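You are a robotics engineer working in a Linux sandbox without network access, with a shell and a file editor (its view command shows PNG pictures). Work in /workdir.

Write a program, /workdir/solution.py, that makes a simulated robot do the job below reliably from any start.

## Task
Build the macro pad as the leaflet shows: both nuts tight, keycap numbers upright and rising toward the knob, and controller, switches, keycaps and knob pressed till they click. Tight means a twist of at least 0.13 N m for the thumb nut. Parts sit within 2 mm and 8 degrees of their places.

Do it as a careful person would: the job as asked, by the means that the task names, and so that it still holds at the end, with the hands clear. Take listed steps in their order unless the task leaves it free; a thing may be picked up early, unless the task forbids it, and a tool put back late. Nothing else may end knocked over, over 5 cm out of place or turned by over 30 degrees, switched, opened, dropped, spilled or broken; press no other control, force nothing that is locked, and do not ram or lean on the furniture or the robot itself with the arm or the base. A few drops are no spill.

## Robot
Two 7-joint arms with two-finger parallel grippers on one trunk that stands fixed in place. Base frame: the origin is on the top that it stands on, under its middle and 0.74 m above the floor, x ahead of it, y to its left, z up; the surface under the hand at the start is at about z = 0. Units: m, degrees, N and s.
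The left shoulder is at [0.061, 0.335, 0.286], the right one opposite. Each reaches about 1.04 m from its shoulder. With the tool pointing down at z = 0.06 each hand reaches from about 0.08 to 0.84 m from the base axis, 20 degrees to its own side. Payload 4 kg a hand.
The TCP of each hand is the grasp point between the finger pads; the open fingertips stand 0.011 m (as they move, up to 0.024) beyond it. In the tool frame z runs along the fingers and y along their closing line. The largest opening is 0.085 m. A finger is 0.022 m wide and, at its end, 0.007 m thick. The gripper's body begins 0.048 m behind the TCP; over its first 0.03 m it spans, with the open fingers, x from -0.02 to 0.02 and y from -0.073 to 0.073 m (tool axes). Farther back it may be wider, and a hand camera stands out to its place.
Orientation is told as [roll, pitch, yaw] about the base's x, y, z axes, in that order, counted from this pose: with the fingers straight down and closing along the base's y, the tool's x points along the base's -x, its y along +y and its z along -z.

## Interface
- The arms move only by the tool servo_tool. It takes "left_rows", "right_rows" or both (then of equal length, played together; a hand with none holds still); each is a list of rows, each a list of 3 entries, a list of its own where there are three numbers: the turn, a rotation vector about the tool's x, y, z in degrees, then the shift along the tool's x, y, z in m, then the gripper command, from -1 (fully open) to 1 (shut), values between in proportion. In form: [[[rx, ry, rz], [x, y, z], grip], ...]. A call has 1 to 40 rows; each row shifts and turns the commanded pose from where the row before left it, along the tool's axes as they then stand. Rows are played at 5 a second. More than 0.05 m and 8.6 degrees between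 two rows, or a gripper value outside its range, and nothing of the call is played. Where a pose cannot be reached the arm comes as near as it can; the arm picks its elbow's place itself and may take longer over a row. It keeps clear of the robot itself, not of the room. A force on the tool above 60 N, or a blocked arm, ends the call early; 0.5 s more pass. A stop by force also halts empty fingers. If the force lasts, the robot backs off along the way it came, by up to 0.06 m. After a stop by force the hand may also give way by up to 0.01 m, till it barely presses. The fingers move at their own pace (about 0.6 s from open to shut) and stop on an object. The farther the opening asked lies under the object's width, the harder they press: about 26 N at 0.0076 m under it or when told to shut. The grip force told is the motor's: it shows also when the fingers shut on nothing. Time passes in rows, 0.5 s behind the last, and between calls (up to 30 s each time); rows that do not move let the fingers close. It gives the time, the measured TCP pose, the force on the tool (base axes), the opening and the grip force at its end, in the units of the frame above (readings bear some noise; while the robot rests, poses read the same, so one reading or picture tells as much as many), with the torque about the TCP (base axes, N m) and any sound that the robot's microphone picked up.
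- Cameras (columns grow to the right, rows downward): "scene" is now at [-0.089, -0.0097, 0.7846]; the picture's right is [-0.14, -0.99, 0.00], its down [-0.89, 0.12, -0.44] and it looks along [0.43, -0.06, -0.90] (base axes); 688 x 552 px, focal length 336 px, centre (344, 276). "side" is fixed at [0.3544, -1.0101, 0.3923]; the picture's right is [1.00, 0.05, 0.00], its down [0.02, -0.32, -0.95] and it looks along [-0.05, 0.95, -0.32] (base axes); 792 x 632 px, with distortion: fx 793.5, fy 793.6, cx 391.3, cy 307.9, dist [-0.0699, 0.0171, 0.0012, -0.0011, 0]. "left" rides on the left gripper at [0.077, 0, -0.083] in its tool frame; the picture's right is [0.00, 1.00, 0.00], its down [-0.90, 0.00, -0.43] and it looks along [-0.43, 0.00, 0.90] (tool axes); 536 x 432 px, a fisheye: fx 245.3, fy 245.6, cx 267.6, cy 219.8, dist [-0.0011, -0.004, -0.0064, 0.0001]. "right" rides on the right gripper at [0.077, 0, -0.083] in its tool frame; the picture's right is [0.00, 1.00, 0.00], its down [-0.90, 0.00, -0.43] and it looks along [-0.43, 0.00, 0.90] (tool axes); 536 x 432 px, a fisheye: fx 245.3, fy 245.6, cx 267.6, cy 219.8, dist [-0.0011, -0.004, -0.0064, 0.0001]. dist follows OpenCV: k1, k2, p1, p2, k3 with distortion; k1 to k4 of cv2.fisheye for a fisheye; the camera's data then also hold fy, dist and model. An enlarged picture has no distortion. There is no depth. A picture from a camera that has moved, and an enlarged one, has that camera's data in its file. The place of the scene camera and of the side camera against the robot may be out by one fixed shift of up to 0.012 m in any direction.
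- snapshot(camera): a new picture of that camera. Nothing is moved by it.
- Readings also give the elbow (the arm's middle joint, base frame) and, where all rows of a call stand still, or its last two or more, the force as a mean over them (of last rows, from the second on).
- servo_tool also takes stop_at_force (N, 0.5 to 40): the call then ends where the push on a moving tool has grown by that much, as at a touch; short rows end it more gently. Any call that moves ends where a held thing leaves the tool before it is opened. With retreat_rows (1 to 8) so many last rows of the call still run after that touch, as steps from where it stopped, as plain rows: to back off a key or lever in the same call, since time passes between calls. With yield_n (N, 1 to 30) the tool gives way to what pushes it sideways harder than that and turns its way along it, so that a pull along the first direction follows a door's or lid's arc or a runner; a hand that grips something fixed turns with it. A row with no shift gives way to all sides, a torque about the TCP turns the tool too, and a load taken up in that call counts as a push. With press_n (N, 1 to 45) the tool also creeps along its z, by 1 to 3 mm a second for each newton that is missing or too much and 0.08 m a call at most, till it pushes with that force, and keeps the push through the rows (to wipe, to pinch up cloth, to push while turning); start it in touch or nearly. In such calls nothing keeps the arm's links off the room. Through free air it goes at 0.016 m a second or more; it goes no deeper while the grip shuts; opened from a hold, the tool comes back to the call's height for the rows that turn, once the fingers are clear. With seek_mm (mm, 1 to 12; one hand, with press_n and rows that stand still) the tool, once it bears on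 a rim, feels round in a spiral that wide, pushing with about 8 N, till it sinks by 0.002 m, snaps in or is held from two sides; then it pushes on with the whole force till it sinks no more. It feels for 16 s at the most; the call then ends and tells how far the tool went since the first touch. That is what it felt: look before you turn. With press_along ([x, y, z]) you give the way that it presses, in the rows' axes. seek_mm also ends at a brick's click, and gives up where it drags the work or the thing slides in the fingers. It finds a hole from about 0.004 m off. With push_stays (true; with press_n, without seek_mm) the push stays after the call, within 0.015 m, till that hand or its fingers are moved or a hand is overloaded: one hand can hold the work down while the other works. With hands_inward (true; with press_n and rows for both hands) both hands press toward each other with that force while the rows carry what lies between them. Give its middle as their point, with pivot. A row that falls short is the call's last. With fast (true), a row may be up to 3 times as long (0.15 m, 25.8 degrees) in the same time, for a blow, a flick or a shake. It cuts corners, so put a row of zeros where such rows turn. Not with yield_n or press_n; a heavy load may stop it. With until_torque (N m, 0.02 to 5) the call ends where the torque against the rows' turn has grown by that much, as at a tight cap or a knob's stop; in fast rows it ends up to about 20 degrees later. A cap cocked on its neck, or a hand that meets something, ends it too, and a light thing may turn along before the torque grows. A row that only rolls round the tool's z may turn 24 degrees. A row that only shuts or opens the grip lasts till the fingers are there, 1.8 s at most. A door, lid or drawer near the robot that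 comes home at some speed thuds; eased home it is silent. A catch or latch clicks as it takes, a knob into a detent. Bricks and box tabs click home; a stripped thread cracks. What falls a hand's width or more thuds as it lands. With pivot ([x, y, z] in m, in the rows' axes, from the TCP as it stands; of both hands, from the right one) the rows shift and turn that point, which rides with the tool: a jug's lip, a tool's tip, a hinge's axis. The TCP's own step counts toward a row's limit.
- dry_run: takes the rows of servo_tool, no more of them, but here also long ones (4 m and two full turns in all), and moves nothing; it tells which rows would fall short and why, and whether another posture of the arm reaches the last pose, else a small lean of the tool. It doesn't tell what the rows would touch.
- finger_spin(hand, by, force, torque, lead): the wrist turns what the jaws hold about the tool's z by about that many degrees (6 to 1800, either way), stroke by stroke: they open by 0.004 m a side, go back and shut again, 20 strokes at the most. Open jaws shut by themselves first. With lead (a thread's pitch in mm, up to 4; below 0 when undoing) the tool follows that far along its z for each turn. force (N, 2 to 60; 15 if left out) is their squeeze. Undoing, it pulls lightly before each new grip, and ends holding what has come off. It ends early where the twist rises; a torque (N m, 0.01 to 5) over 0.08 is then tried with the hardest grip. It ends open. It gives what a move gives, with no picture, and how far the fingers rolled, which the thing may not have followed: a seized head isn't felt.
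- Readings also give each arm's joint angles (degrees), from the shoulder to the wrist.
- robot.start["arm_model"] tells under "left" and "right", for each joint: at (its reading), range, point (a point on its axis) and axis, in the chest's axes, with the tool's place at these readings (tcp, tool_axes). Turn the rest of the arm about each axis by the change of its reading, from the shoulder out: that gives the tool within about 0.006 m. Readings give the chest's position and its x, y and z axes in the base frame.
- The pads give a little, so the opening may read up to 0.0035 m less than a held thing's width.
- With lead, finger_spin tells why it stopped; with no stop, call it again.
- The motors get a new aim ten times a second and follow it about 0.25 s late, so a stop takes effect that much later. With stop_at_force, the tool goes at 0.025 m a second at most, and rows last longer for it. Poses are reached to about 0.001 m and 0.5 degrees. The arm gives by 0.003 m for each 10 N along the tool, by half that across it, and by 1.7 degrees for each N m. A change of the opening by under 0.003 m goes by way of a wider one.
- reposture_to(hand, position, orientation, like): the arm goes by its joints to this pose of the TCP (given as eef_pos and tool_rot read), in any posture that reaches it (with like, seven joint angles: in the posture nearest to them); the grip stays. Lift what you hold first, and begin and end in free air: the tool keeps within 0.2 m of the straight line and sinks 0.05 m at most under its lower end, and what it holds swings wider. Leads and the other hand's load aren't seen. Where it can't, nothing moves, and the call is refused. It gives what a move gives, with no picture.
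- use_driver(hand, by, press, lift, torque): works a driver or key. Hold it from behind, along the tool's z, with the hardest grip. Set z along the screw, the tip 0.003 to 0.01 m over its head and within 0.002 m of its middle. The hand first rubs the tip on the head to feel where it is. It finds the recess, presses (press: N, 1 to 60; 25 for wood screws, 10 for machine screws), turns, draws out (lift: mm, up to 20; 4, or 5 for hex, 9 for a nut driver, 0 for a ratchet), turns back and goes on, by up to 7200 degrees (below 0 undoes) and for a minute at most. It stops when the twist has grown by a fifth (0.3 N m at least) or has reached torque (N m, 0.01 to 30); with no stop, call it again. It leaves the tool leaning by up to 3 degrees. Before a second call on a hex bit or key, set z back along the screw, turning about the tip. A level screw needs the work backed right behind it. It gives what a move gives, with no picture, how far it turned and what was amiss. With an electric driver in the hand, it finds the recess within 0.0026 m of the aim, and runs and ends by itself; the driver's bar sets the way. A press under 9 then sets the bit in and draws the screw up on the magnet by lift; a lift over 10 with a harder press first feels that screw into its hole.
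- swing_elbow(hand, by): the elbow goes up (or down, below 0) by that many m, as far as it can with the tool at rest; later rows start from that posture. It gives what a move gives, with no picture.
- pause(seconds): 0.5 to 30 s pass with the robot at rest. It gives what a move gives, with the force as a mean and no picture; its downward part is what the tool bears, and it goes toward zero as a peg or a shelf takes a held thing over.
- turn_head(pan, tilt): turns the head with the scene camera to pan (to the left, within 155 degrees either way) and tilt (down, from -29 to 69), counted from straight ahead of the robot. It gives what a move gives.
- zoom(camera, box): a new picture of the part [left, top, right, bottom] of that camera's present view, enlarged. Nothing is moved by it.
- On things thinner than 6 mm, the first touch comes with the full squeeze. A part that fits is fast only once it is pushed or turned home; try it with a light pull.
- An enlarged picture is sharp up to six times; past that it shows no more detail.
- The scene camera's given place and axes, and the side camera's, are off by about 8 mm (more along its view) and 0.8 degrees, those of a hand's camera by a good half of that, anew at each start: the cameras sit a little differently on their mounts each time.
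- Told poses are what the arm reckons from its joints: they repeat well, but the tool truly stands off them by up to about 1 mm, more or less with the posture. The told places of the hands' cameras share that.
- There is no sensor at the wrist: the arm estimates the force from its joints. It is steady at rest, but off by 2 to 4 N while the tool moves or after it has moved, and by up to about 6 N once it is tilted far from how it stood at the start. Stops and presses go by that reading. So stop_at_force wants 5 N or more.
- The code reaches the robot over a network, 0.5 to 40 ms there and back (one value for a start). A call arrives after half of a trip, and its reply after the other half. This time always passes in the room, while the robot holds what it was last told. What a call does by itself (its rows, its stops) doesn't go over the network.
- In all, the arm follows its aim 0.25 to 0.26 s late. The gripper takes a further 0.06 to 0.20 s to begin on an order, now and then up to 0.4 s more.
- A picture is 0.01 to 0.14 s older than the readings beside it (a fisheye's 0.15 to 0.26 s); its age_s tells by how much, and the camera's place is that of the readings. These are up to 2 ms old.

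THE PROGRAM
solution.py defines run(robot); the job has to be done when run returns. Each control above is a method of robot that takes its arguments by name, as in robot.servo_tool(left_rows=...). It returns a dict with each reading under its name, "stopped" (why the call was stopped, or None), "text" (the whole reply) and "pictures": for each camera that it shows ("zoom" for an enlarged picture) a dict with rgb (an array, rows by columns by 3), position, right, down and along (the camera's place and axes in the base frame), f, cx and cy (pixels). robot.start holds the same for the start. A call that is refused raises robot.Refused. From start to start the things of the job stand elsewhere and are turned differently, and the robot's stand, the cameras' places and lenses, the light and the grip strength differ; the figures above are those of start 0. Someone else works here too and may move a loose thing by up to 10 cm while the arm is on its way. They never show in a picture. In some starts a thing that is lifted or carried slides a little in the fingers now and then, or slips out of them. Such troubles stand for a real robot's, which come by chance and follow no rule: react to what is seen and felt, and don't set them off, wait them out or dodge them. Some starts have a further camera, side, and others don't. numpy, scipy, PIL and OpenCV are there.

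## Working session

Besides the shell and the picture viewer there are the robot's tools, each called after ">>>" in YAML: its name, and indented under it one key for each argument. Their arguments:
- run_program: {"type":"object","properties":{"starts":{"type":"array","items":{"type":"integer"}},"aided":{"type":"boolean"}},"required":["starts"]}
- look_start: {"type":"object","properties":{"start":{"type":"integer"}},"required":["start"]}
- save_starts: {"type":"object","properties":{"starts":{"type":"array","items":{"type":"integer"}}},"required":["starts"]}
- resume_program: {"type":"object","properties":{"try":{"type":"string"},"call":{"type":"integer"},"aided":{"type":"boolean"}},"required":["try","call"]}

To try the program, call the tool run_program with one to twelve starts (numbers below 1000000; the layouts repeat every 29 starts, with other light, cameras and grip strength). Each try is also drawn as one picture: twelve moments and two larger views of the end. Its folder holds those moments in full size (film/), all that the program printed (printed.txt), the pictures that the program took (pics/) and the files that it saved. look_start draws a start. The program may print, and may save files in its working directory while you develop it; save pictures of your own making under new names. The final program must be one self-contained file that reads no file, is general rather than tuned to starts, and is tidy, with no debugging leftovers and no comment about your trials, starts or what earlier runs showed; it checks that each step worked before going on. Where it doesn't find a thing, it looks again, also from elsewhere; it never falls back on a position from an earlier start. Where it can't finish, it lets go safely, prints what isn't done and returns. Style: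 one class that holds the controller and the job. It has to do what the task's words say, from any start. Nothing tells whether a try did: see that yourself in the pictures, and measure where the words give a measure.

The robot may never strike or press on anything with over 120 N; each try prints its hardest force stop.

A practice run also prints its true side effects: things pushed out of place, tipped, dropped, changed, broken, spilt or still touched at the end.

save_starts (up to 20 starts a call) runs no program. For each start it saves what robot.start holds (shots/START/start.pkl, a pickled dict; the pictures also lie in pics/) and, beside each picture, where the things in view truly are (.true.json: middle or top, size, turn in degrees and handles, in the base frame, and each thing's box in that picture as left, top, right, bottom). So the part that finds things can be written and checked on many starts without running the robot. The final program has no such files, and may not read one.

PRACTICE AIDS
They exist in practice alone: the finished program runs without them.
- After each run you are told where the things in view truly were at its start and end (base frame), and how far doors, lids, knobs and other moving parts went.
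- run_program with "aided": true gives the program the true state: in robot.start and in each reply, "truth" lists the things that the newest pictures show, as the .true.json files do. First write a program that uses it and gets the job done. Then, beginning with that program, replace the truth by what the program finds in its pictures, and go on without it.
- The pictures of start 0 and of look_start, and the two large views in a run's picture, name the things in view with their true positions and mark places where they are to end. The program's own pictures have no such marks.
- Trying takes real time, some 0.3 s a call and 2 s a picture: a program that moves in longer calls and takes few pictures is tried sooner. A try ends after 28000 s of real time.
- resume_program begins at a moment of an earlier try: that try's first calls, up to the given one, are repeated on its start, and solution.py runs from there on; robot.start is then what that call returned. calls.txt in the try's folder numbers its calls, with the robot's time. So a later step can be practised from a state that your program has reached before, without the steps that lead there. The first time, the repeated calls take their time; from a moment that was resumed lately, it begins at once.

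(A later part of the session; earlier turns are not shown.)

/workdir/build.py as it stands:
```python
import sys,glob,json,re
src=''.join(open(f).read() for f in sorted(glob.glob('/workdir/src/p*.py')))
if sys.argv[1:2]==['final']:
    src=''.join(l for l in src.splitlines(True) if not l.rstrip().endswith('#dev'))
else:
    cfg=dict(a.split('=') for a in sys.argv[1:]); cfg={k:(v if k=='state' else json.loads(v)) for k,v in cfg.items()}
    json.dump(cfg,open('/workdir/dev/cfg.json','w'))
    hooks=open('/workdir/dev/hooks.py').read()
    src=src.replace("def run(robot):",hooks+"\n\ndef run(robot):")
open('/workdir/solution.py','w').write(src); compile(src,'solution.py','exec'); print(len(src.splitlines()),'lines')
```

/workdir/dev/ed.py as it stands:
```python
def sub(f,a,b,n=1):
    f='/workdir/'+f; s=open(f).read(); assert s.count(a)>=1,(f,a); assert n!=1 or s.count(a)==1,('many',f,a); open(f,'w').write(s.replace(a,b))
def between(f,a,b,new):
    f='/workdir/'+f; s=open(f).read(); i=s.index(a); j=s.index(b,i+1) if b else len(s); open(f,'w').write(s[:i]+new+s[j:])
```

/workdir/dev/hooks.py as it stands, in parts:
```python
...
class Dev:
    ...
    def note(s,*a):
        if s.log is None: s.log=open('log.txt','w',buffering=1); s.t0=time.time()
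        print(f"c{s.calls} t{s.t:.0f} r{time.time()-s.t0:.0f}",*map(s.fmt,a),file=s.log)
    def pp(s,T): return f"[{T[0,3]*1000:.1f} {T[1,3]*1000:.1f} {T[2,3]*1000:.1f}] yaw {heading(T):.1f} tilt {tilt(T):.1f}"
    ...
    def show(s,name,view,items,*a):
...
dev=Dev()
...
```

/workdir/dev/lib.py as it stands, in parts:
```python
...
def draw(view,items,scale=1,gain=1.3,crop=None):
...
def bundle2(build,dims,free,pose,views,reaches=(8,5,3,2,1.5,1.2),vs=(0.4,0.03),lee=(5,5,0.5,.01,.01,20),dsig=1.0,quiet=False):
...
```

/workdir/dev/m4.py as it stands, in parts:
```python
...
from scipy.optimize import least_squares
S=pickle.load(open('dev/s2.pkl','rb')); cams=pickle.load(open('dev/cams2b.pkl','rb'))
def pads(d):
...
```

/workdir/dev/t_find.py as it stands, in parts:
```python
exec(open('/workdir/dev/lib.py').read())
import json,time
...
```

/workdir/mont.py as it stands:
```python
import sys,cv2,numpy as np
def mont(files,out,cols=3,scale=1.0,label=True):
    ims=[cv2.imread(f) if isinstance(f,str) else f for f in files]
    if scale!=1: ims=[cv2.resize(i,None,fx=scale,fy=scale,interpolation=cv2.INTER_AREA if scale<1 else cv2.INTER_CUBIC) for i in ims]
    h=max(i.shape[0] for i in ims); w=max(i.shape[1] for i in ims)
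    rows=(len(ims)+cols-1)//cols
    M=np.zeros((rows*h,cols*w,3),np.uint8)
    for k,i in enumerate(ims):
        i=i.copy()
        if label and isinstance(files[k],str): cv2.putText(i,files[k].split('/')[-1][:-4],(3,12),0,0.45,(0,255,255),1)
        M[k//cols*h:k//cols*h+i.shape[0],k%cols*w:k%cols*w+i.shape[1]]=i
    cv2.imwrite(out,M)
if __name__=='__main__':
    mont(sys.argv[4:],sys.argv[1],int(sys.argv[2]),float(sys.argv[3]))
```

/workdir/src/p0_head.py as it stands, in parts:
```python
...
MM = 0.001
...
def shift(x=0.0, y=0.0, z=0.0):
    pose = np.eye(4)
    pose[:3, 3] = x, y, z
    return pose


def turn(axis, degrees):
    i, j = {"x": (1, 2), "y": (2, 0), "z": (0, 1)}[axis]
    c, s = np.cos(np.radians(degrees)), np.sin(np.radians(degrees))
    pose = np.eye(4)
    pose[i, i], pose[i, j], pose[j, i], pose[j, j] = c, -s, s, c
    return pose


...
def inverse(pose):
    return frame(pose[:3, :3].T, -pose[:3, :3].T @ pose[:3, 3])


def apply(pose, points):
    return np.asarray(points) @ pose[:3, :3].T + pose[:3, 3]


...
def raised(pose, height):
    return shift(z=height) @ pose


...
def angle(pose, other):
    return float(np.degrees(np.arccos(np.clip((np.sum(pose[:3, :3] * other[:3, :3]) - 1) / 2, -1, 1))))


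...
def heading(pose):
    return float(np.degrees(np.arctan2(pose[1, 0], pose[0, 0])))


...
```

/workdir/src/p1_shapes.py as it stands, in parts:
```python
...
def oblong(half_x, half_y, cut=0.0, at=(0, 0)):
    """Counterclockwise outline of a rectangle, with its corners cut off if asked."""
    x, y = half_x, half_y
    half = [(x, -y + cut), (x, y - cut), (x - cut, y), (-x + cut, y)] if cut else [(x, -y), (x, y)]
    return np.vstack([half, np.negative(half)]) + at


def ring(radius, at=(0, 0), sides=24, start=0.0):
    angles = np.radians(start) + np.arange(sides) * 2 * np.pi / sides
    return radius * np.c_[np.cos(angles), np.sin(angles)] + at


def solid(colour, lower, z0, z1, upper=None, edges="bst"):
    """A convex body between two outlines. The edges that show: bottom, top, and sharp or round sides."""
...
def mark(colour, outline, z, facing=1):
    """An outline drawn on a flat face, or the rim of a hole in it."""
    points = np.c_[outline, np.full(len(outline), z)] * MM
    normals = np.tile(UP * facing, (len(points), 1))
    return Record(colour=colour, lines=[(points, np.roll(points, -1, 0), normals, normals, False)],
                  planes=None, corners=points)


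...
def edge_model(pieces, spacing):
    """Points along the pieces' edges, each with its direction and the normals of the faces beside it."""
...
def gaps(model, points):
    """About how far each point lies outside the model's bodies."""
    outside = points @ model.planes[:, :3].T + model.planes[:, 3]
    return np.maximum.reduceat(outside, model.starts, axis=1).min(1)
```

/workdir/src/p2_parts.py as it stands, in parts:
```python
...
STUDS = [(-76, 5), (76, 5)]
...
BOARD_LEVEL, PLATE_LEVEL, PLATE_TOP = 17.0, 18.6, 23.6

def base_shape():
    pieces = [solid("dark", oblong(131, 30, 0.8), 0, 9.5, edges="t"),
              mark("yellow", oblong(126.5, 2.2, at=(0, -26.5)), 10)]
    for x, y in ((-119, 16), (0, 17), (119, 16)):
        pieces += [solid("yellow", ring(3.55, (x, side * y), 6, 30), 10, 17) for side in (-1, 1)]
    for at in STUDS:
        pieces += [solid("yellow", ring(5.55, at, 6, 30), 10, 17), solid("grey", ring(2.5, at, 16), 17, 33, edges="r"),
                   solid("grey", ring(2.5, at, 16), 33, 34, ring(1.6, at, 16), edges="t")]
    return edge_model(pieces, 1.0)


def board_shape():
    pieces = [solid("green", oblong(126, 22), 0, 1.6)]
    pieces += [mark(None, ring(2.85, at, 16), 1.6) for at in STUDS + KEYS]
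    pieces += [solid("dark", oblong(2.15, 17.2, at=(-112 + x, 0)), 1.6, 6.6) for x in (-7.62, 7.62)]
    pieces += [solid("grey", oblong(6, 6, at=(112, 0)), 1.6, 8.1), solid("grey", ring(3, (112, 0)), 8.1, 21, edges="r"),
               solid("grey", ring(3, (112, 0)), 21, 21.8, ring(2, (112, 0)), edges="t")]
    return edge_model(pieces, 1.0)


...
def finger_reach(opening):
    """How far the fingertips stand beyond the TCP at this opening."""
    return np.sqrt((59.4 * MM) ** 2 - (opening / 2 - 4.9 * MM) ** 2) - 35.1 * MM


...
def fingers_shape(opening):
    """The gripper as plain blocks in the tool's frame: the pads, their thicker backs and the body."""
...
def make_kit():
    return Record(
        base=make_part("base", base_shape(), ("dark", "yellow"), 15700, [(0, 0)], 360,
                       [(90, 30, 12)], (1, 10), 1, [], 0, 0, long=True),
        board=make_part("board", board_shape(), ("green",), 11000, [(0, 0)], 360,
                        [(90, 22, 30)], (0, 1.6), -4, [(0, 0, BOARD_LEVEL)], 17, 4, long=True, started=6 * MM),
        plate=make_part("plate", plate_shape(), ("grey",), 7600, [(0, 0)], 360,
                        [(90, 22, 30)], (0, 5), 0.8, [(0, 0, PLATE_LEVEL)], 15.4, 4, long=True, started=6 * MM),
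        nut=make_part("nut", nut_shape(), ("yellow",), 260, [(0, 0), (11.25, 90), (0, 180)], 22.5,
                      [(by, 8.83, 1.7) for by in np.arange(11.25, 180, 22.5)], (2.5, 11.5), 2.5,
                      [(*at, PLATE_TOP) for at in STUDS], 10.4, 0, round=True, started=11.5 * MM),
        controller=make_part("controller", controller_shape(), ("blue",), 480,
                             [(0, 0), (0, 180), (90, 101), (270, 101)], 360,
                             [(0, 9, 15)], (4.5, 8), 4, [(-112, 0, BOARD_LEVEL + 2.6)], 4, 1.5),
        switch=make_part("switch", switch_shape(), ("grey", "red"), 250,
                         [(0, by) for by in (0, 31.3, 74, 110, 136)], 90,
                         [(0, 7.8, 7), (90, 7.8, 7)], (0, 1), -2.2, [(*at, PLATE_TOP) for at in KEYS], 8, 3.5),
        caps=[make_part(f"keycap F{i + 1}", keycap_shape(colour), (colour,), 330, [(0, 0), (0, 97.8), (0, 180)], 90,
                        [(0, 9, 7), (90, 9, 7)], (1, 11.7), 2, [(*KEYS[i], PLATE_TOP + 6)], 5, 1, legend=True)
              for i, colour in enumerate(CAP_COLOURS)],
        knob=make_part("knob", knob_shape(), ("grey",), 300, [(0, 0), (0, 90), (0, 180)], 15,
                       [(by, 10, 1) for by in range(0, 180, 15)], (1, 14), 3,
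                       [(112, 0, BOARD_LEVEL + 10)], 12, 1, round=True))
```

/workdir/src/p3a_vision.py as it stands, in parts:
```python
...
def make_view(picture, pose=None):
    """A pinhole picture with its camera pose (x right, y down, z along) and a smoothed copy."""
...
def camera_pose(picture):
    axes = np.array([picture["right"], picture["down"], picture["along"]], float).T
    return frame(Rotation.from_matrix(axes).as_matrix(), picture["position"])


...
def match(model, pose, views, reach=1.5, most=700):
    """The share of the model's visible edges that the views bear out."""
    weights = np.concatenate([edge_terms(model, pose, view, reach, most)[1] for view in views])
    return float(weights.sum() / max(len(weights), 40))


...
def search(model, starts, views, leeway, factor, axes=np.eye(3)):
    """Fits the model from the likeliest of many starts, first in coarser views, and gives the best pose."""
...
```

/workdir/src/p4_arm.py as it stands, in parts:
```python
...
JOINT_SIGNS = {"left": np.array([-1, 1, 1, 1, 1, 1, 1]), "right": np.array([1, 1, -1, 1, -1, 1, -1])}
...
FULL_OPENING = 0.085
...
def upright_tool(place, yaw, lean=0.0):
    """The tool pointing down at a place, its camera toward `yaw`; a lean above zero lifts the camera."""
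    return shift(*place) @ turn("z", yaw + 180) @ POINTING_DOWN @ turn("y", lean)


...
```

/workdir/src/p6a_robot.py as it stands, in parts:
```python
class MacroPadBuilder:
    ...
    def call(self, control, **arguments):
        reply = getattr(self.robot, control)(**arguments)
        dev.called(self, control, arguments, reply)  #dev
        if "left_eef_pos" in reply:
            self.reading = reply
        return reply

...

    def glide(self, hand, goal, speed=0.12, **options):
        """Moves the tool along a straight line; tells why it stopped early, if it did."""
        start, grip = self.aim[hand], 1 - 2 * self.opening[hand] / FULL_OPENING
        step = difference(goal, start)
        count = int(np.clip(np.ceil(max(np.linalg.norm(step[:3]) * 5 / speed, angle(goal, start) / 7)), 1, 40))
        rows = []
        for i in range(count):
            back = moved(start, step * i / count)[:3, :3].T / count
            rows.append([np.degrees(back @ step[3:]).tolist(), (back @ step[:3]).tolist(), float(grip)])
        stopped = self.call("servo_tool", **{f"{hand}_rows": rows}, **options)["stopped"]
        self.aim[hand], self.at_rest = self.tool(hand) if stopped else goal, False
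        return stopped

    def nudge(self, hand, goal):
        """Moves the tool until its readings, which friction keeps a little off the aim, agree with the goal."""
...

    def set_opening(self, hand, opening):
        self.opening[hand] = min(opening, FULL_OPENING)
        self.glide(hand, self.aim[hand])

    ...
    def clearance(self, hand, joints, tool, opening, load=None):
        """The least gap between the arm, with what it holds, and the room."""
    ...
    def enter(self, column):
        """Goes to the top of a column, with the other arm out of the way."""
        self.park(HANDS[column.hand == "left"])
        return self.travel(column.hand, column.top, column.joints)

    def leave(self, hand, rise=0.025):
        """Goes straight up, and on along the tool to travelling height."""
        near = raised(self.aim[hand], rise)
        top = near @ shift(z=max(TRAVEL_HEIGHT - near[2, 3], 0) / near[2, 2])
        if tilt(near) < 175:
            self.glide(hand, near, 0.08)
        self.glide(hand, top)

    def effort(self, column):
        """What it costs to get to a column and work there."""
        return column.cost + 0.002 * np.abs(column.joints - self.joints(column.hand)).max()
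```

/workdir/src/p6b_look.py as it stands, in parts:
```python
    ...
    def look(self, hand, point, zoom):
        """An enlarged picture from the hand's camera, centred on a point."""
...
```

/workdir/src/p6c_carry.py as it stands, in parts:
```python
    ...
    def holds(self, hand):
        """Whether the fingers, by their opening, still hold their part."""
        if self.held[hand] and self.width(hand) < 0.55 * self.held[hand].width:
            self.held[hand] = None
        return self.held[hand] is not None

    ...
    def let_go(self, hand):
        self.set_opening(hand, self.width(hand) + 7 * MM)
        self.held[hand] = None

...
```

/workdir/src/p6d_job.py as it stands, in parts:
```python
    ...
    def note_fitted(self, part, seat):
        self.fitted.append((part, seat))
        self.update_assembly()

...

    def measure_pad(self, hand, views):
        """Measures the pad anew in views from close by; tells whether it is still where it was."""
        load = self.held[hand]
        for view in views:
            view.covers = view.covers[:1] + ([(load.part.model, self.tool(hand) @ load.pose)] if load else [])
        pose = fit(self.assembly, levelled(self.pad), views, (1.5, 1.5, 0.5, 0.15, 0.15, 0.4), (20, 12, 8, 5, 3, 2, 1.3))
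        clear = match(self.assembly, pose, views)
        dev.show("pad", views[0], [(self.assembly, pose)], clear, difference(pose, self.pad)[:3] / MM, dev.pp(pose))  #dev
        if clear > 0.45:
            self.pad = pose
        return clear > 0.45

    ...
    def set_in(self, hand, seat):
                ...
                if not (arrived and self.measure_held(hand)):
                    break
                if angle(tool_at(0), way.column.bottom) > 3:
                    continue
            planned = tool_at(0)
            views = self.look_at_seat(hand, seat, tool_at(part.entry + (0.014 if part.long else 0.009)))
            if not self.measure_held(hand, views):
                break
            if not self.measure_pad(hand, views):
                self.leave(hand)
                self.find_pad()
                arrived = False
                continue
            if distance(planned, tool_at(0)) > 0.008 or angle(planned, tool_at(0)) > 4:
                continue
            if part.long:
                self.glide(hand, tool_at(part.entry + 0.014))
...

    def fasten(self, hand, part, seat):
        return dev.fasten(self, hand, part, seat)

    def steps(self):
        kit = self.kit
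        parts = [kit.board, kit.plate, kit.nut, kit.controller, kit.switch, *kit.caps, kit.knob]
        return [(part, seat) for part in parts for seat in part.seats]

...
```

```bash
cd /workdir && head -1 runs/011_start2/log.txt | cut -c1-1500; tail -n +2 runs/011_start2/log.txt | cut -c1-110
```

```text
c209 t0 r0 [{'name': 'macro pad base', 'centre': [0.27, -0.03, 0.017], 'size': [0.262, 0.06, 0.034], 'yaw': -90.0, 'tilt': 0, 'foot_top_z': [0.0, 0.034]}, {'name': 'circuit board', 'centre': [0.27, -0.03, 0.029], 'size': [0.252, 0.044, 0.022], 'yaw': -89.0, 'tilt': 0, 'foot_top_z': [0.018, 0.04]}, {'name': 'switch plate', 'centre': [0.27, -0.03, 0.022], 'size': [0.174, 0.044, 0.005], 'yaw': -89.0, 'tilt': 0, 'foot_top_z': [0.02, 0.024]}, {'name': 'thumb nut', 'centre': [0.38, -0.402, 0.006], 'size': [0.018, 0.018, 0.012], 'yaw': 149.0, 'tilt': 0, 'foot_top_z': [0.0, 0.012]}, {'name': 'thumb nut', 'centre': [0.274, 0.046, 0.031], 'size': [0.018, 0.018, 0.012], 'yaw': 164.0, 'tilt': 0, 'foot_top_z': [0.025, 0.037]}, {'name': 'blue controller', 'centre': [0.203, 0.372, 0.006], 'size': [0.018, 0.034, 0.011], 'yaw': -133.0, 'tilt': 0, 'foot_top_z': [0.0, 0.011]}, {'name': 'key switch', 'centre': [0.131, -0.124, 0.008], 'size': [0.016, 0.016, 0.018], 'yaw': -101.0, 'tilt': 31, 'foot_top_z': [-0.003, 0.02]}, {'name': 'key switch', 'centre': [0.2, 0.103, 0.008], 'size': [0.016, 0.016, 0.018], 'yaw': 51.0, 'tilt': 31, 'foot_top_z': [-0.003, 0.02]}, {'name': 'key switch', 'centre': [0.352, 0.229, 0.008], 'size': [0.016, 0.016, 0.018], 'yaw': 49.0, 'tilt': 31, 'foot_top_z': [-0.003, 0.02]}, {'name': 'key switch', 'centre': [0.162, 0.139, 0.008], 'size': [0.016, 0.016, 0.018], 'yaw': 2.0, 'tilt': 31, 'foot_top_z': [-0.003, 0.02]}, {'name': 'key switch', 'centre': [0.169, -0.035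, 0.008], 
c211 t327 r3 step None yaw 31.700 (-0.100 -0.100 0.400) (0.040 0.120 -0.050) 16.800 ((macro pad None None) (th
c213 t328 r7 step None yaw 11.900 (0.600 -0.400 0.400) (0.070 0.070 0.040) 16.800 ((macro pad None None) (thum
c215 t328 r10 step None yaw -8.300 (0.600 0.300 0.100) (-0.130 0.260 -0.040) 16.800 ((macro pad None None) (th
c217 t329 r14 step None yaw -28.200 (-1.500 0.400 0.400) (-0.070 -0.070 -0.100) 16.500 ((macro pad None None) 
c219 t330 r18 step None yaw -48.100 (-0.600 -0.100 0.900) (0.000 0.060 -0.040) 16.500 ((macro pad None None) (
c221 t331 r22 step None yaw -68.200 (-1.200 1.300 0.800) (-0.110 -0.100 -0.040) 16.500 ((macro pad None None) 
c223 t333 r27 step None yaw -88.000 (-1.100 -1.500 0.500) (0.160 -0.020 -0.010) 16.500 ((macro pad None None) 
c225 t335 r33 step None yaw -107.900 (1.100 -1.500 1.100) (0.160 0.050 0.080) 16.500 ((macro pad None None) (t
```

```bash
cd /workdir && sed -i 's/^BOARD_LEVEL, PLATE_LEVEL, PLATE_TOP = .*/BOARD_LEVEL, PLATE_LEVEL, PLATE_TOP = 18.0, 19.6, 24.55/' src/p2_parts.py && cat >> dev/exp.py <<'EOF'
def exp3(b):
    hand='left'; part=b.kit.nut; seat=part.seats[0]
    def rows(n,deg,dz,g): return {hand+'_rows':[[[0,0,deg],[0,0,dz],g]]*n}
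    def rep(tag,r):
        ms=[b.call('pause',seconds=0.5)[hand+'_moment'][2] for _ in range(4)]
        t=b.call('snapshot',camera='left')['truth']
        dev.note(tag,r['stopped'],'yaw',r[hand+'_tool_rot'][2],r[hand+'_wrist_force'],r[hand+'_moment'][2],np.array(ms),r[hand+'_width']*1000,[(x['yaw']) for x in t if x['name'] in('macro pad base','thumb nut')])
    op=1-2*0.026/0.085
    rep('open',b.call('servo_tool',**rows(1,0,0,op)))
    rep('back',b.call('servo_tool',**rows(8,-24,0,op)))
    rep('spin',b.call('finger_spin',hand=hand,by=720,force=15,torque=0.15,lead=0.8))
    rep('shut',b.call('servo_tool',**rows(1,0,0,1)))
    for i in range(12):
        rep('step',b.call('servo_tool',**rows(2,2,0,1)))
EOF
python3 build.py exp=3 call=225 state=/workdir/runs/008_start2/state_101.pkl
```

```text
1492 lines
```

>>> resume_program:
  try: "011_start2"
  call: 225
  aided: true

```text
start 2: the program ran to its end; ended at 433 s after 96 calls; force stops 0; side effects: pad nut1 is still touched; picture: runs/012_start2/film.png
truly, at the start (base frame, m): macro pad base middle [0.269, -0.031, 0.017], turned -89.0 degrees; circuit board middle [0.39, 0.079, 0.023], turned -90.0 degrees; switch plate middle [0.353, -0.165, 0.014], turned -90.0 degrees; thumb nut middle [0.38, -0.402, 0.006], turned 149.0 degrees; thumb nut middle [0.094, -0.075, 0.006], turned -163.0 degrees; blue controller middle [0.203, 0.372, 0.006], turned -133.0 degrees; key switch middle [0.131, -0.124, 0.008], turned -101.0 degrees; key switch middle [0.2, 0.103, 0.008], turned 51.0 degrees; key switch middle [0.352, 0.229, 0.008], turned 49.0 degrees; key switch middle [0.162, 0.139, 0.008], turned 2.0 degrees; key switch middle [0.169, -0.035, 0.008], turned 113.0 degrees;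 key switch middle [0.199, 0.051, 0.008], turned 45.0 degrees; red keycap middle [0.326, -0.303, 0.006], turned -67.0 degrees; orange keycap middle [0.385, -0.305, 0.006], turned 6.0 degrees; yellow keycap middle [0.193, -0.358, 0.006], turned -113.0 degrees; green keycap middle [0.463, -0.342, 0.006], turned -71.0 degrees
truly, at the end (base frame, m): macro pad base middle [0.27, -0.029, 0.017], turned -90.0 degrees; circuit board middle [0.27, -0.029, 0.029], turned -89.0 degrees; switch plate middle [0.27, -0.029, 0.022], turned -89.0 degrees; thumb nut middle [0.38, -0.402, 0.006], turned 149.0 degrees; thumb nut middle [0.274, 0.047, 0.03], turned -147.0 degrees; blue controller middle [0.203, 0.372, 0.006], turned -133.0 degrees; key switch middle [0.131, -0.124, 0.008], turned -101.0 degrees; key switch middle [0.2, 0.103, 0.008], turned 51.0 degrees; key switch middle [0.352, 0.229, 0.008], turned 49.0 degrees; key switch middle [0.162, 0.139, 0.008], turned 2.0 degrees; key switch middle [0.169, -0.035, 0.008], turned 113.0 degrees; key switch middle [0.199, 0.051, 0.008], turned 45.0 degrees; red keycap middle [0.326, -0.303, 0.006], turned -67.0 degrees; orange keycap middle [0.385, -0.305, 0.006], turned 6.0 degrees; yellow keycap middle [0.193, -0.358, 0.006], turned -113.0 degrees; green keycap middle [0.463, -0.342, 0.006], turned -71.0 degrees
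```

```bash
cd /workdir && cut -c1-260 runs/012_start2/log.txt
```

```text
c231 t341 r0 open None yaw -107.900 (0.200 0.300 0.100) -0.110 [-0.11 -0.10 -0.12 -0.12] 26.100 (-90.000 149.000 5.000)
c237 t348 r6 back None yaw 84.100 (0.800 0.200 1.000) 0.000 [0.07 0.07 0.04 0.05] 26.100 (-90.000 149.000 5.000)
c238 t365 r40 TEXT finger_spin (fingers rolled: 133.0 strokes: 3)
c238 t365 r40 STOP finger_spin the twist at the wrist rose to the torque asked for
c243 t369 r43 spin the twist at the wrist rose to the torque asked for yaw -16.600 (-0.500 0.400 -0.400) -0.060 [-0.05 -0.05 -0.08 -0.10] 26.700 (-90.000 149.000 -129.000)
c249 t374 r52 shut None yaw -16.600 (0.000 -0.100 -0.300) 0.010 [0.01 -0.01 -0.01 -0.02] 16.500 (-90.000 149.000 -129.000)
c255 t379 r62 step None yaw -20.400 (-0.800 -0.100 -0.300) 0.150 [0.04 0.03 -0.02 -0.05] 16.800 (-90.000 149.000 -132.000)
c261 t384 r73 step None yaw -24.100 (0.600 0.100 0.200) 0.190 [0.08 0.15 0.24 0.04] 16.800 (-90.000 149.000 -135.000)
c267 t388 r83 step None yaw -28.300 (-0.400 -0.500 0.400) 0.070 [-0.02 0.03 0.07 0.04] 16.800 (-90.000 149.000 -138.000)
c273 t393 r93 step None yaw -31.900 (-0.400 -0.300 0.300) 0.220 [0.11 -0.03 0.03 0.06] 16.800 (-90.000 149.000 -142.000)
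c279 t398 r103 step None yaw -36.200 (0.300 -0.100 0.300) 0.270 [0.16 0.17 0.18 0.03] 17.200 (-90.000 149.000 -145.000)
c285 t403 r113 step None yaw -40.200 (-0.300 -1.300 0.500) 0.060 [0.09 -0.02 0 0.08] 17.200 (-90.000 149.000 -146.000)
c291 t408 r122 step None yaw -44.200 (-0.100 -0.800 -0.100) 0.180 [0.24 0.18 0.14 0.04] 17.500 (-90.000 149.000 -146.000)
c297 t413 r130 step None yaw -48.200 (-0.200 -1.300 0.000) 0.240 [0.17 0.11 0.04 0.07] 17.500 (-90.000 149.000 -147.000)
c303 t418 r139 step None yaw -52.200 (1.100 -1.200 0.100) 0.120 [0.10 -0.03 -0.03 -0.09] 18.200 (-90.000 149.000 -147.000)
c309 t423 r147 step None yaw -56.400 (-0.800 -0.900 0.200) 0.040 [0 -0.07 -0.02 0.02] 18.200 (-90.000 149.000 -147.000)
c315 t428 r155 step None yaw -60.600 (-0.100 -0.200 0.300) -0.040 [-0.03 -0.16 -0.15 -0.07] 18.200 (-90.000 149.000 -147.000)
c321 t433 r164 step None yaw -64.600 (0.700 0.100 1.400) -0.060 [-0.10 -0.01 -0.08 -0.04] 17.500 (-90.000 149.000 -147.000)
```

```bash
cd /workdir && cat > /tmp/t.py <<'EOF'
exec(open('/workdir/dev/lib.py').read())
S=pickle.load(open('dev/s2.pkl','rb')); print([s['name'] for s in S])
cams=pickle.load(open('dev/cams2b.pkl','rb'))
def base(d):
    ps=[solid("dark",oblong(131,30,0.8),0,d['z0'],edges="t"),mark("yellow",oblong(126.5,2.2,at=(0,-26.5)),d['z1'])]
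    for x,y in ((-119,16),(0,17),(119,16)): ps+=[solid("yellow",ring(d['r'],(x,s*y),6,30),d['z1'],d['z2']) for s in (-1,1)]
    for at in STUDS: ps+=[solid("yellow",ring(d['R'],at,6,30),d['z1'],d['z2']),solid("grey",ring(2.5,at,16),d['z2'],d['z3']-1,edges="r"),solid("grey",ring(2.5,at,16),d['z3']-1,d['z3'],ring(d['q'],at,16),edges="t")]
    return edge_model(ps,1.0)
D=dict(z0=9.5,z1=10,z2=17,z3=34,r=3.55,R=5.55,q=1.6)
V=[make_view(p,camera_pose(p)@cams[p['hand']]) for p in S if p['name'].startswith('base')]; print(len(V))
T=shift(.269,-.031,0)@turn('z',-89)
T,_,m,_=bundle2(base,D,[],T,V,(12,8,5,3),vs=(1,.05))
T,D1,m,_=bundle2(base,D,[k for k in D if k!='z3'],T,V,(3,2,1.5,1.2),vs=(1,.05),lee=(5,5,2,.01,.01,5))
ims=[cv2.resize(np.clip(s['rgb'][:,:,::-1]*1.5,0,255).astype(np.uint8),None,fx=1,fy=1) for s in S if s['name']=='knob'][:3]
ims+=[draw(V[i],[(m,T)]) for i in range(3)]
mont(ims,'/tmp/m.png',3,0.9)
EOF
python3 /tmp/t.py
```

```text
['finger', 'finger', 'finger', 'finger', 'finger', 'cap', 'cap', 'cap', 'nut', 'nut', 'nut', 'base', 'base', 'base', 'base', 'base', 'base', 'base', 'plate', 'plate', 'plate', 'plate', 'base', 'base', 'base', 'base', 'switch', 'switch', 'switch', 'switch', 'switch', 'board', 'board', 'board', 'board', 'board', 'board', 'board', 'board', 'board', 'board']
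11
pose [269.10 -30.73 -0.10] yaw -89.24 tilt 0.00 scores [0.9  0.88 0.91 0.88 0.86 0.9  0.9  0.9  0.9  0.88 0.88]
 wobble mm [1.042 0.834 0.709]
pose [268.96 -30.77 -0.86] yaw -89.23 tilt 0.00 scores [0.86 0.8  0.84 0.8  0.76 0.78 0.78 0.86 0.84 0.84 0.77]
z0=10.00(0.14)  z1=11.25(0.14)  z2=18.14(0.14)  r=3.54(0.03)  R=5.56(0.03)  q=1.52(0.06) wobble mm [0.902 0.655 0.635]
```

View /tmp/m.png

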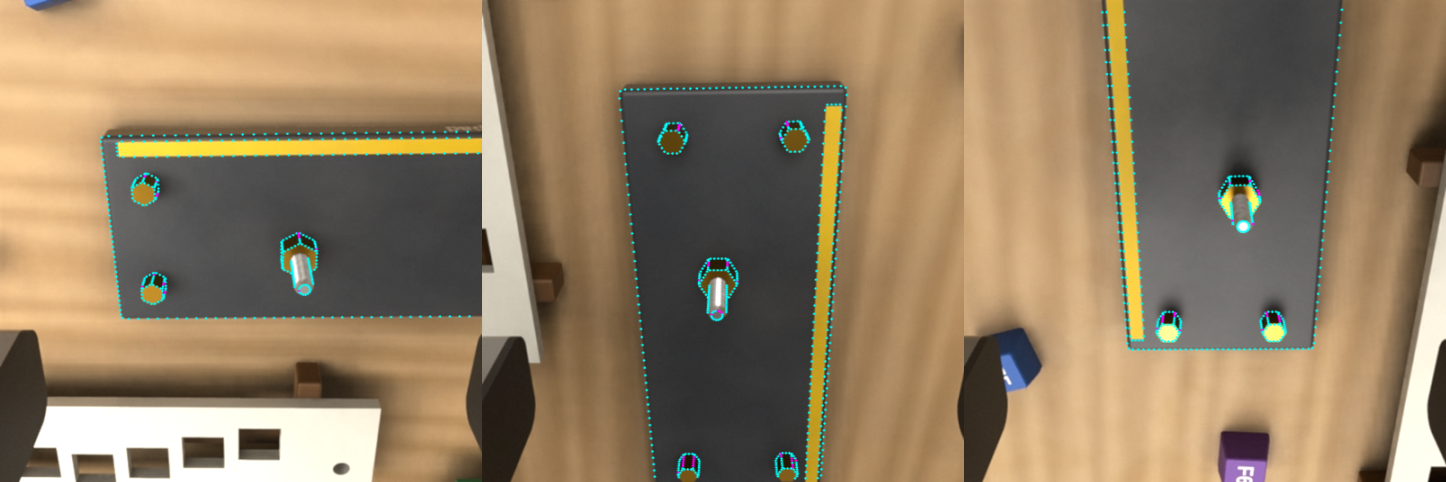

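```bash
cd /workdir && python3 - <<'EOF'
exec(open('/workdir/dev/ed.py').read())
between('src/p2_parts.py','def base_shape','def board_shape','''def base_shape():
    pieces = [solid("dark", oblong(131, 30, 0.8), 0, 10, edges="t"),
              mark("yellow", oblong(126.5, 2.2, at=(0, -26.5)), 11.2)]
    for x, y in ((-119, 16), (0, 17), (119, 16)):
        pieces += [solid("yellow", ring(3.55, (x, side * y), 6, 30), 11, 18) for side in (-1, 1)]
    for at in STUDS:
        pieces += [solid("yellow", ring(5.55, at, 6, 30), 11, 18), solid("grey", ring(2.5, at, 16), 18, 33, edges="r"),
                   solid("grey", ring(2.5, at, 16), 33, 34, ring(1.5, at, 16), edges="t")]
    return edge_model(pieces, 1.0)


''')
sub('src/p2_parts.py','10.4, 0, round=True, started=11.5 * MM)','9.5, 0, round=True, started=6.5 * MM)')
sub('src/p2_parts.py','BOARD_LEVEL)], 17, 4','BOARD_LEVEL)], 16, 4')
sub('src/p2_parts.py','PLATE_LEVEL)], 15.4, 4','PLATE_LEVEL)], 14.4, 4')
sub('src/p2_parts.py','BOARD_LEVEL, PLATE_LEVEL, PLATE_TOP = 18.0, 19.6, 24.55\n','BOARD_LEVEL, PLATE_LEVEL, PLATE_TOP = 18.0, 19.6, 24.55\nPITCH = 0.8 * MM\n')
sub('src/p6a_robot.py','''    def glide(self, hand, goal, speed=0.12, **options):''','''    def glide(self, hand, goal, speed=0.12, degrees_a_row=7, **options):''')
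sub('src/p6a_robot.py','''angle(goal, start) / 7)), 1, 40))''','''angle(goal, start) / degrees_a_row)), 1, 40))''')
sub('src/p6a_robot.py','''    def set_opening(''','''    def roll(self, hand, degrees, advance=0.0):
        """Turns the tool about its own axis, clockwise as it looks, and moves it that far along the axis."""
        count, grip = int(abs(degrees) / 23) + 1, 1 - 2 * self.opening[hand] / FULL_OPENING
        rows = [[[0, 0, float(degrees / count)], [0, 0, float(advance / count)], float(grip)]] * count
        stopped = self.call("servo_tool", **{f"{hand}_rows": rows})["stopped"]
        self.aim[hand] = self.tool(hand) if stopped else self.aim[hand] @ turn("z", degrees) @ shift(z=advance)
        self.at_rest = False
        return stopped

    def set_opening(''')
sub('src/p6a_robot.py',''', degrees_a_row=7, **options):''',''', **options):''')
sub('src/p6a_robot.py','''angle(goal, start) / degrees_a_row)), 1, 40))''','''angle(goal, start) / 7)), 1, 40))''')
between('src/p6d_job.py','    def fasten(','    def steps(','''    # ------------------------------------------------------------ fixing parts

    def see_in_seat(self, hand, part, seat, zoom=4.5):
        """The pose of a part that is in or on its seat, in the pad's frame; None if it is not there."""
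        places = [(x * MM, y * MM, 0) for x, y in STUDS] if part.long else [part.middle]
        views = [self.look(hand, apply(self.pad @ seat, place), zoom) for place in places]
        guess = self.pad @ seat
        headings = np.arange(0, part.likeness, 7.5) if part is self.kit.nut else range(0, 360, 90) if part.legend else [0]
        starts = [raised(guess, height) @ turn("z", by) for height in np.arange(0, part.entry, MM) for by in headings]
        pose = search(part.model, starts, views, (1, 1, 2, 2, 2, 6), 3)
        clear = match(part.model, pose, views)
        self.measure_pad(hand, views, (part.model, pose))
        dev.show("seated", views[-1], [(part.model, pose)], clear, dev.pp(inverse(self.pad @ seat) @ pose))  #dev
        return inverse(self.pad) @ pose if clear > 0.8 * part.clear else None

    def free_roll(self, hand):
        """How far the open hand can be rolled back and forth from where it is."""
        limits = []
        for way in (-10, 10):
            joints, by = self.joints(hand), 0
            while True:
                joints[6] += way * JOINT_SIGNS[hand][6]
                if abs(joints[6]) > 160 or self.clearance(hand, joints, self.aim[hand] @ turn("z", by + way), 0.03) < 0.004:
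                    break
                by += way
            limits.append(by)
        return limits

    def screw_down(self, hand, seat):
        """Runs the nut down its stud, and on till the hardest grip slips on it; tells whether it is tight."""
        nut = self.kit.nut
        width = self.held[hand].width
        pose = inverse(self.pad) @ self.tool(hand) @ self.held[hand].pose
        for _ in range(60):
            height = pose[2, 3] - seat[2, 3]
            wanted = max((height - 0.5 * MM) / PITCH * 360, 56.25)
            back, forth = self.free_roll(hand)
            if forth < min(wanted, 100) and back < -40:
                self.set_opening(hand, width + 8 * MM)
                self.roll(hand, back)
                pose = self.see_in_seat(hand, nut, seat)
                if pose is None:
                    return False
                place = apply(self.pad @ pose, (0, 0, 4.5 * MM + finger_reach(width)))
                self.nudge(hand, upright_tool(place, heading(self.aim[hand])))
                self.set_opening(hand, 0)
                self.glide(hand, raised(self.aim[hand], -MM))
                forth -= back
                pose = self.see_in_seat(hand, nut, seat) if height < MM else pose
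            by = (min(wanted, forth) - 11.25) // 22.5 * 22.5 + 11.25
            before = heading(inverse(self.tool(hand)) @ self.pad @ pose)
            if by < 30 or self.roll(hand, by, by / 360 * PITCH):
                return False
            pose = self.see_in_seat(hand, nut, seat)
            if pose is None:
                return False
            slipped = abs((heading(inverse(self.tool(hand)) @ self.pad @ pose) - before + 11.25) % 22.5 - 11.25)
            dev.note("stroke", by, (pose[2, 3] - seat[2, 3]) / MM, slipped, self.width(hand) / MM, self.reading[f"{hand}_wrist_force"], self.reading[f"{hand}_moment"])  #dev
            if height < MM and slipped > 7 and self.holds(hand):
                return True
        return False

    def press(self, hand, part, seat, pose):
        """Presses on the part with the shut fingers till it clicks; tells whether it did."""
        top = apply(self.pad @ pose, (0, 0, part.model.corners[:, 2].max()))
        tips = fingers_shape(0).points
        tips = tips[tips[:, 2] > 0]
        options = []
        for by, lean in itertools.product(range(0, 360, 30), (0, 15, -15, 30, 45)):
            tool = upright_tool((0, 0, 0), heading(self.pad) + by, lean)
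            tool = shift(*(top - apply(tool, (-7.4 * MM * np.sign(lean), 0, finger_reach(0))))) @ tool
            column = self.column(hand, tool, 0, 0.008)
            if column is not None:
                gap = gaps(self.assembly, apply(inverse(self.pad) @ raised(tool, -0.006), tips)).min()
                options.append((self.effort(column) + 0.02 * abs(lean) + 0.15 * max(2 - gap / MM, 0), column))
        if not options:
            return False
        column = min(options, key=lambda option: option[0])[1]
        self.glide(hand, raised(self.aim[hand], top[2] + 0.038 - self.aim[hand][2, 3]), 0.06)
        self.opening[hand] = 0
        if angle(column.bottom, self.aim[hand]) > 35:
            self.leave(hand, 0)
            if not self.enter(column):
                return False
        self.glide(hand, column.near, 0.06)
        self.nudge(hand, raised(column.bottom, 0.003))
        return dev.press(self, hand, column)

    def fasten(self, hand, part, seat):
        """Fixes a part that has been set into its seat; tells whether it then sits as it should."""
        fixed = part is not self.kit.nut or self.screw_down(hand, seat)
        pose = inverse(self.pad) @ self.tool(hand) @ self.held[hand].pose
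        self.let_go(hand)
        if not part.long and part is not self.kit.nut:
            fixed = self.press(hand, part, seat, pose)
        self.glide(hand, raised(self.aim[hand], 0.03), 0.08)
        self.set_opening(hand, 0.05)
        pose = self.see_in_seat(hand, part, seat)
        self.leave(hand, 0)
        if fixed and pose is not None:
            self.note_fitted(part, pose if part.round else seat)
            return True
        raise RuntimeError("not fixed")

''')
sub('src/p6d_job.py','''    def measure_pad(self, hand, views):''','''    def measure_pad(self, hand, views, cover):''')
sub('src/p6d_job.py','''        load = self.held[hand]
        for view in views:
            view.covers = view.covers[:1] + ([(load.part.model, self.tool(hand) @ load.pose)] if load else [])
''','''        for view in views:
            view.covers = [view.covers[0], cover]
''')
sub('src/p6d_job.py','if not self.measure_pad(hand, views):','if not self.measure_pad(hand, views, (part.model, self.tool(hand) @ load.pose)):')
sub('src/p6d_job.py','measure_pad(hand, views, ','measure_pad(views, ',2)
sub('src/p6d_job.py','def measure_pad(self, hand, views, ','def measure_pad(self, views, ')
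EOF
cat > dev/exp.py <<'EOF'
def _press(b,hand,column):
    z0=column.bottom[2,3]
    for f in (8,8,8,8):
        s=b.glide(hand,raised(b.aim[hand],-0.012),0.01,stop_at_force=f if 0 else 25)
        dev.note('press',s,(b.tool(hand)[2,3]-z0)/MM,b.reading[hand+'_wrist_force'])
        if s: break
    return True
dev.press=_press
EOF
python3 build.py
```

```text
1602 lines
```

>>> run_program:
  starts: [2,4]

```text
start 2: the program ran to its end; ended at 311 s after 272 calls; force stops 0; side effects: none; picture: runs/013_start2/film.png
truly, at the start (base frame, m): macro pad base middle [0.269, -0.031, 0.017], turned -89.0 degrees; circuit board middle [0.39, 0.079, 0.023], turned -90.0 degrees; switch plate middle [0.353, -0.165, 0.014], turned -90.0 degrees; thumb nut middle [0.38, -0.402, 0.006], turned 149.0 degrees; thumb nut middle [0.094, -0.075, 0.006], turned -163.0 degrees; blue controller middle [0.203, 0.372, 0.006], turned -133.0 degrees; key switch middle [0.131, -0.124, 0.008], turned -101.0 degrees; key switch middle [0.2, 0.103, 0.008], turned 51.0 degrees; key switch middle [0.352, 0.229, 0.008], turned 49.0 degrees; key switch middle [0.162, 0.139, 0.008], turned 2.0 degrees; key switch middle [0.169, -0.035, 0.008], turned 113.0 degrees; key switch middle [0.199, 0.051, 0.008], turned 45.0 degrees; red keycap middle [0.326, -0.303, 0.006], turned -67.0 degrees; orange keycap middle [0.385, -0.305, 0.006], turned 6.0 degrees; yellow keycap middle [0.193, -0.358, 0.006], turned -113.0 degrees; green keycap middle [0.463, -0.342, 0.006], turned -71.0 degrees
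truly, at the end (base frame, m): macro pad base middle [0.265, -0.026, 0.017], turned -88.0 degrees; circuit board middle [0.265, -0.026, 0.029], turned -87.0 degrees; switch plate middle [0.265, -0.026, 0.022], turned -87.0 degrees; thumb nut middle [0.273, -0.102, 0.034], turned -143.0 degrees; thumb nut middle [0.267, 0.05, 0.03], turned -154.0 degrees; blue controller middle [0.203, 0.372, 0.006], turned -133.0 degrees; key switch middle [0.131, -0.124, 0.008], turned -101.0 degrees; key switch middle [0.2, 0.103, 0.008], turned 51.0 degrees; key switch middle [0.352, 0.229, 0.008], turned 49.0 degrees; key switch middle [0.162, 0.139, 0.008], turned 2.0 degrees; key switch middle [0.169, -0.035, 0.008], turned 113.0 degrees; key switch middle [0.199, 0.051, 0.008], turned 45.0 degrees; red keycap middle [0.326, -0.303, 0.006], turned -67.0 degrees; orange keycap middle [0.385, -0.305, 0.006], turned 6.0 degrees; yellow keycap middle [0.193, -0.358, 0.006], turned -113.0 degrees; green keycap middle [0.463, -0.342, 0.006], turned -71.0 degrees
Not finished: not fixed

start 4: the program ran to its end; ended at 349 s after 296 calls; force stops 0; side effects: none; picture: runs/013_start4/film.png
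truly, at the start (base frame, m): macro pad base middle [0.311, 0.078, 0.017], turned -84.0 degrees; circuit board middle [0.423, 0.23, 0.023], turned -95.0 degrees; switch plate middle [0.403, -0.015, 0.014], turned -90.0 degrees; thumb nut middle [0.431, -0.327, 0.006], turned -47.0 degrees; thumb nut middle [0.357, -0.214, 0.006], turned -105.0 degrees; blue controller middle [0.13, 0.469, 0.006], turned -57.0 degrees; key switch middle [0.293, 0.514, 0.008], turned 117.0 degrees; key switch middle [0.325, 0.476, 0.008], turned 28.0 degrees; key switch middle [0.325, 0.246, 0.008], turned 78.0 degrees; key switch middle [0.182, 0.062, 0.008], turned -13.0 degrees; key switch middle [0.157, 0.235, 0.008], turned -52.0 degrees; key switch middle [0.223, 0.35, 0.008], turned -40.0 degrees; red keycap middle [0.196, -0.064, 0.006], turned -104.0 degrees; orange keycap middle [0.411, -0.168, 0.006], turned 138.0 degrees; yellow keycap middle [0.222, -0.156, 0.006], turned -68.0 degrees; green keycap middle [0.24, 0.191, 0.006], turned -109.0 degrees
truly, at the end (base frame, m): macro pad base middle [0.308, 0.085, 0.017], turned -83.0 degrees; circuit board middle [0.308, 0.085, 0.029], turned -83.0 degrees; switch plate middle [0.308, 0.085, 0.022], turned -83.0 degrees; thumb nut middle [0.323, 0.01, 0.034], turned 136.0 degrees; thumb nut middle [0.303, 0.161, 0.03], turned -176.0 degrees; blue controller middle [0.13, 0.469, 0.006], turned -57.0 degrees; key switch middle [0.293, 0.514, 0.008], turned 117.0 degrees; key switch middle [0.325, 0.476, 0.008], turned 28.0 degrees; key switch middle [0.325, 0.246, 0.008], turned 78.0 degrees; key switch middle [0.182, 0.062, 0.008], turned -13.0 degrees; key switch middle [0.157, 0.235, 0.008], turned -52.0 degrees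; key switch middle [0.223, 0.35, 0.008], turned -40.0 degrees; red keycap middle [0.196, -0.064, 0.006], turned -104.0 degrees; orange keycap middle [0.411, -0.168, 0.006], turned 138.0 degrees; yellow keycap middle [0.222, -0.156, 0.006], turned -68.0 degrees; green keycap middle [0.24, 0.191, 0.006], turned -109.0 degrees
Not finished: not fixed
```

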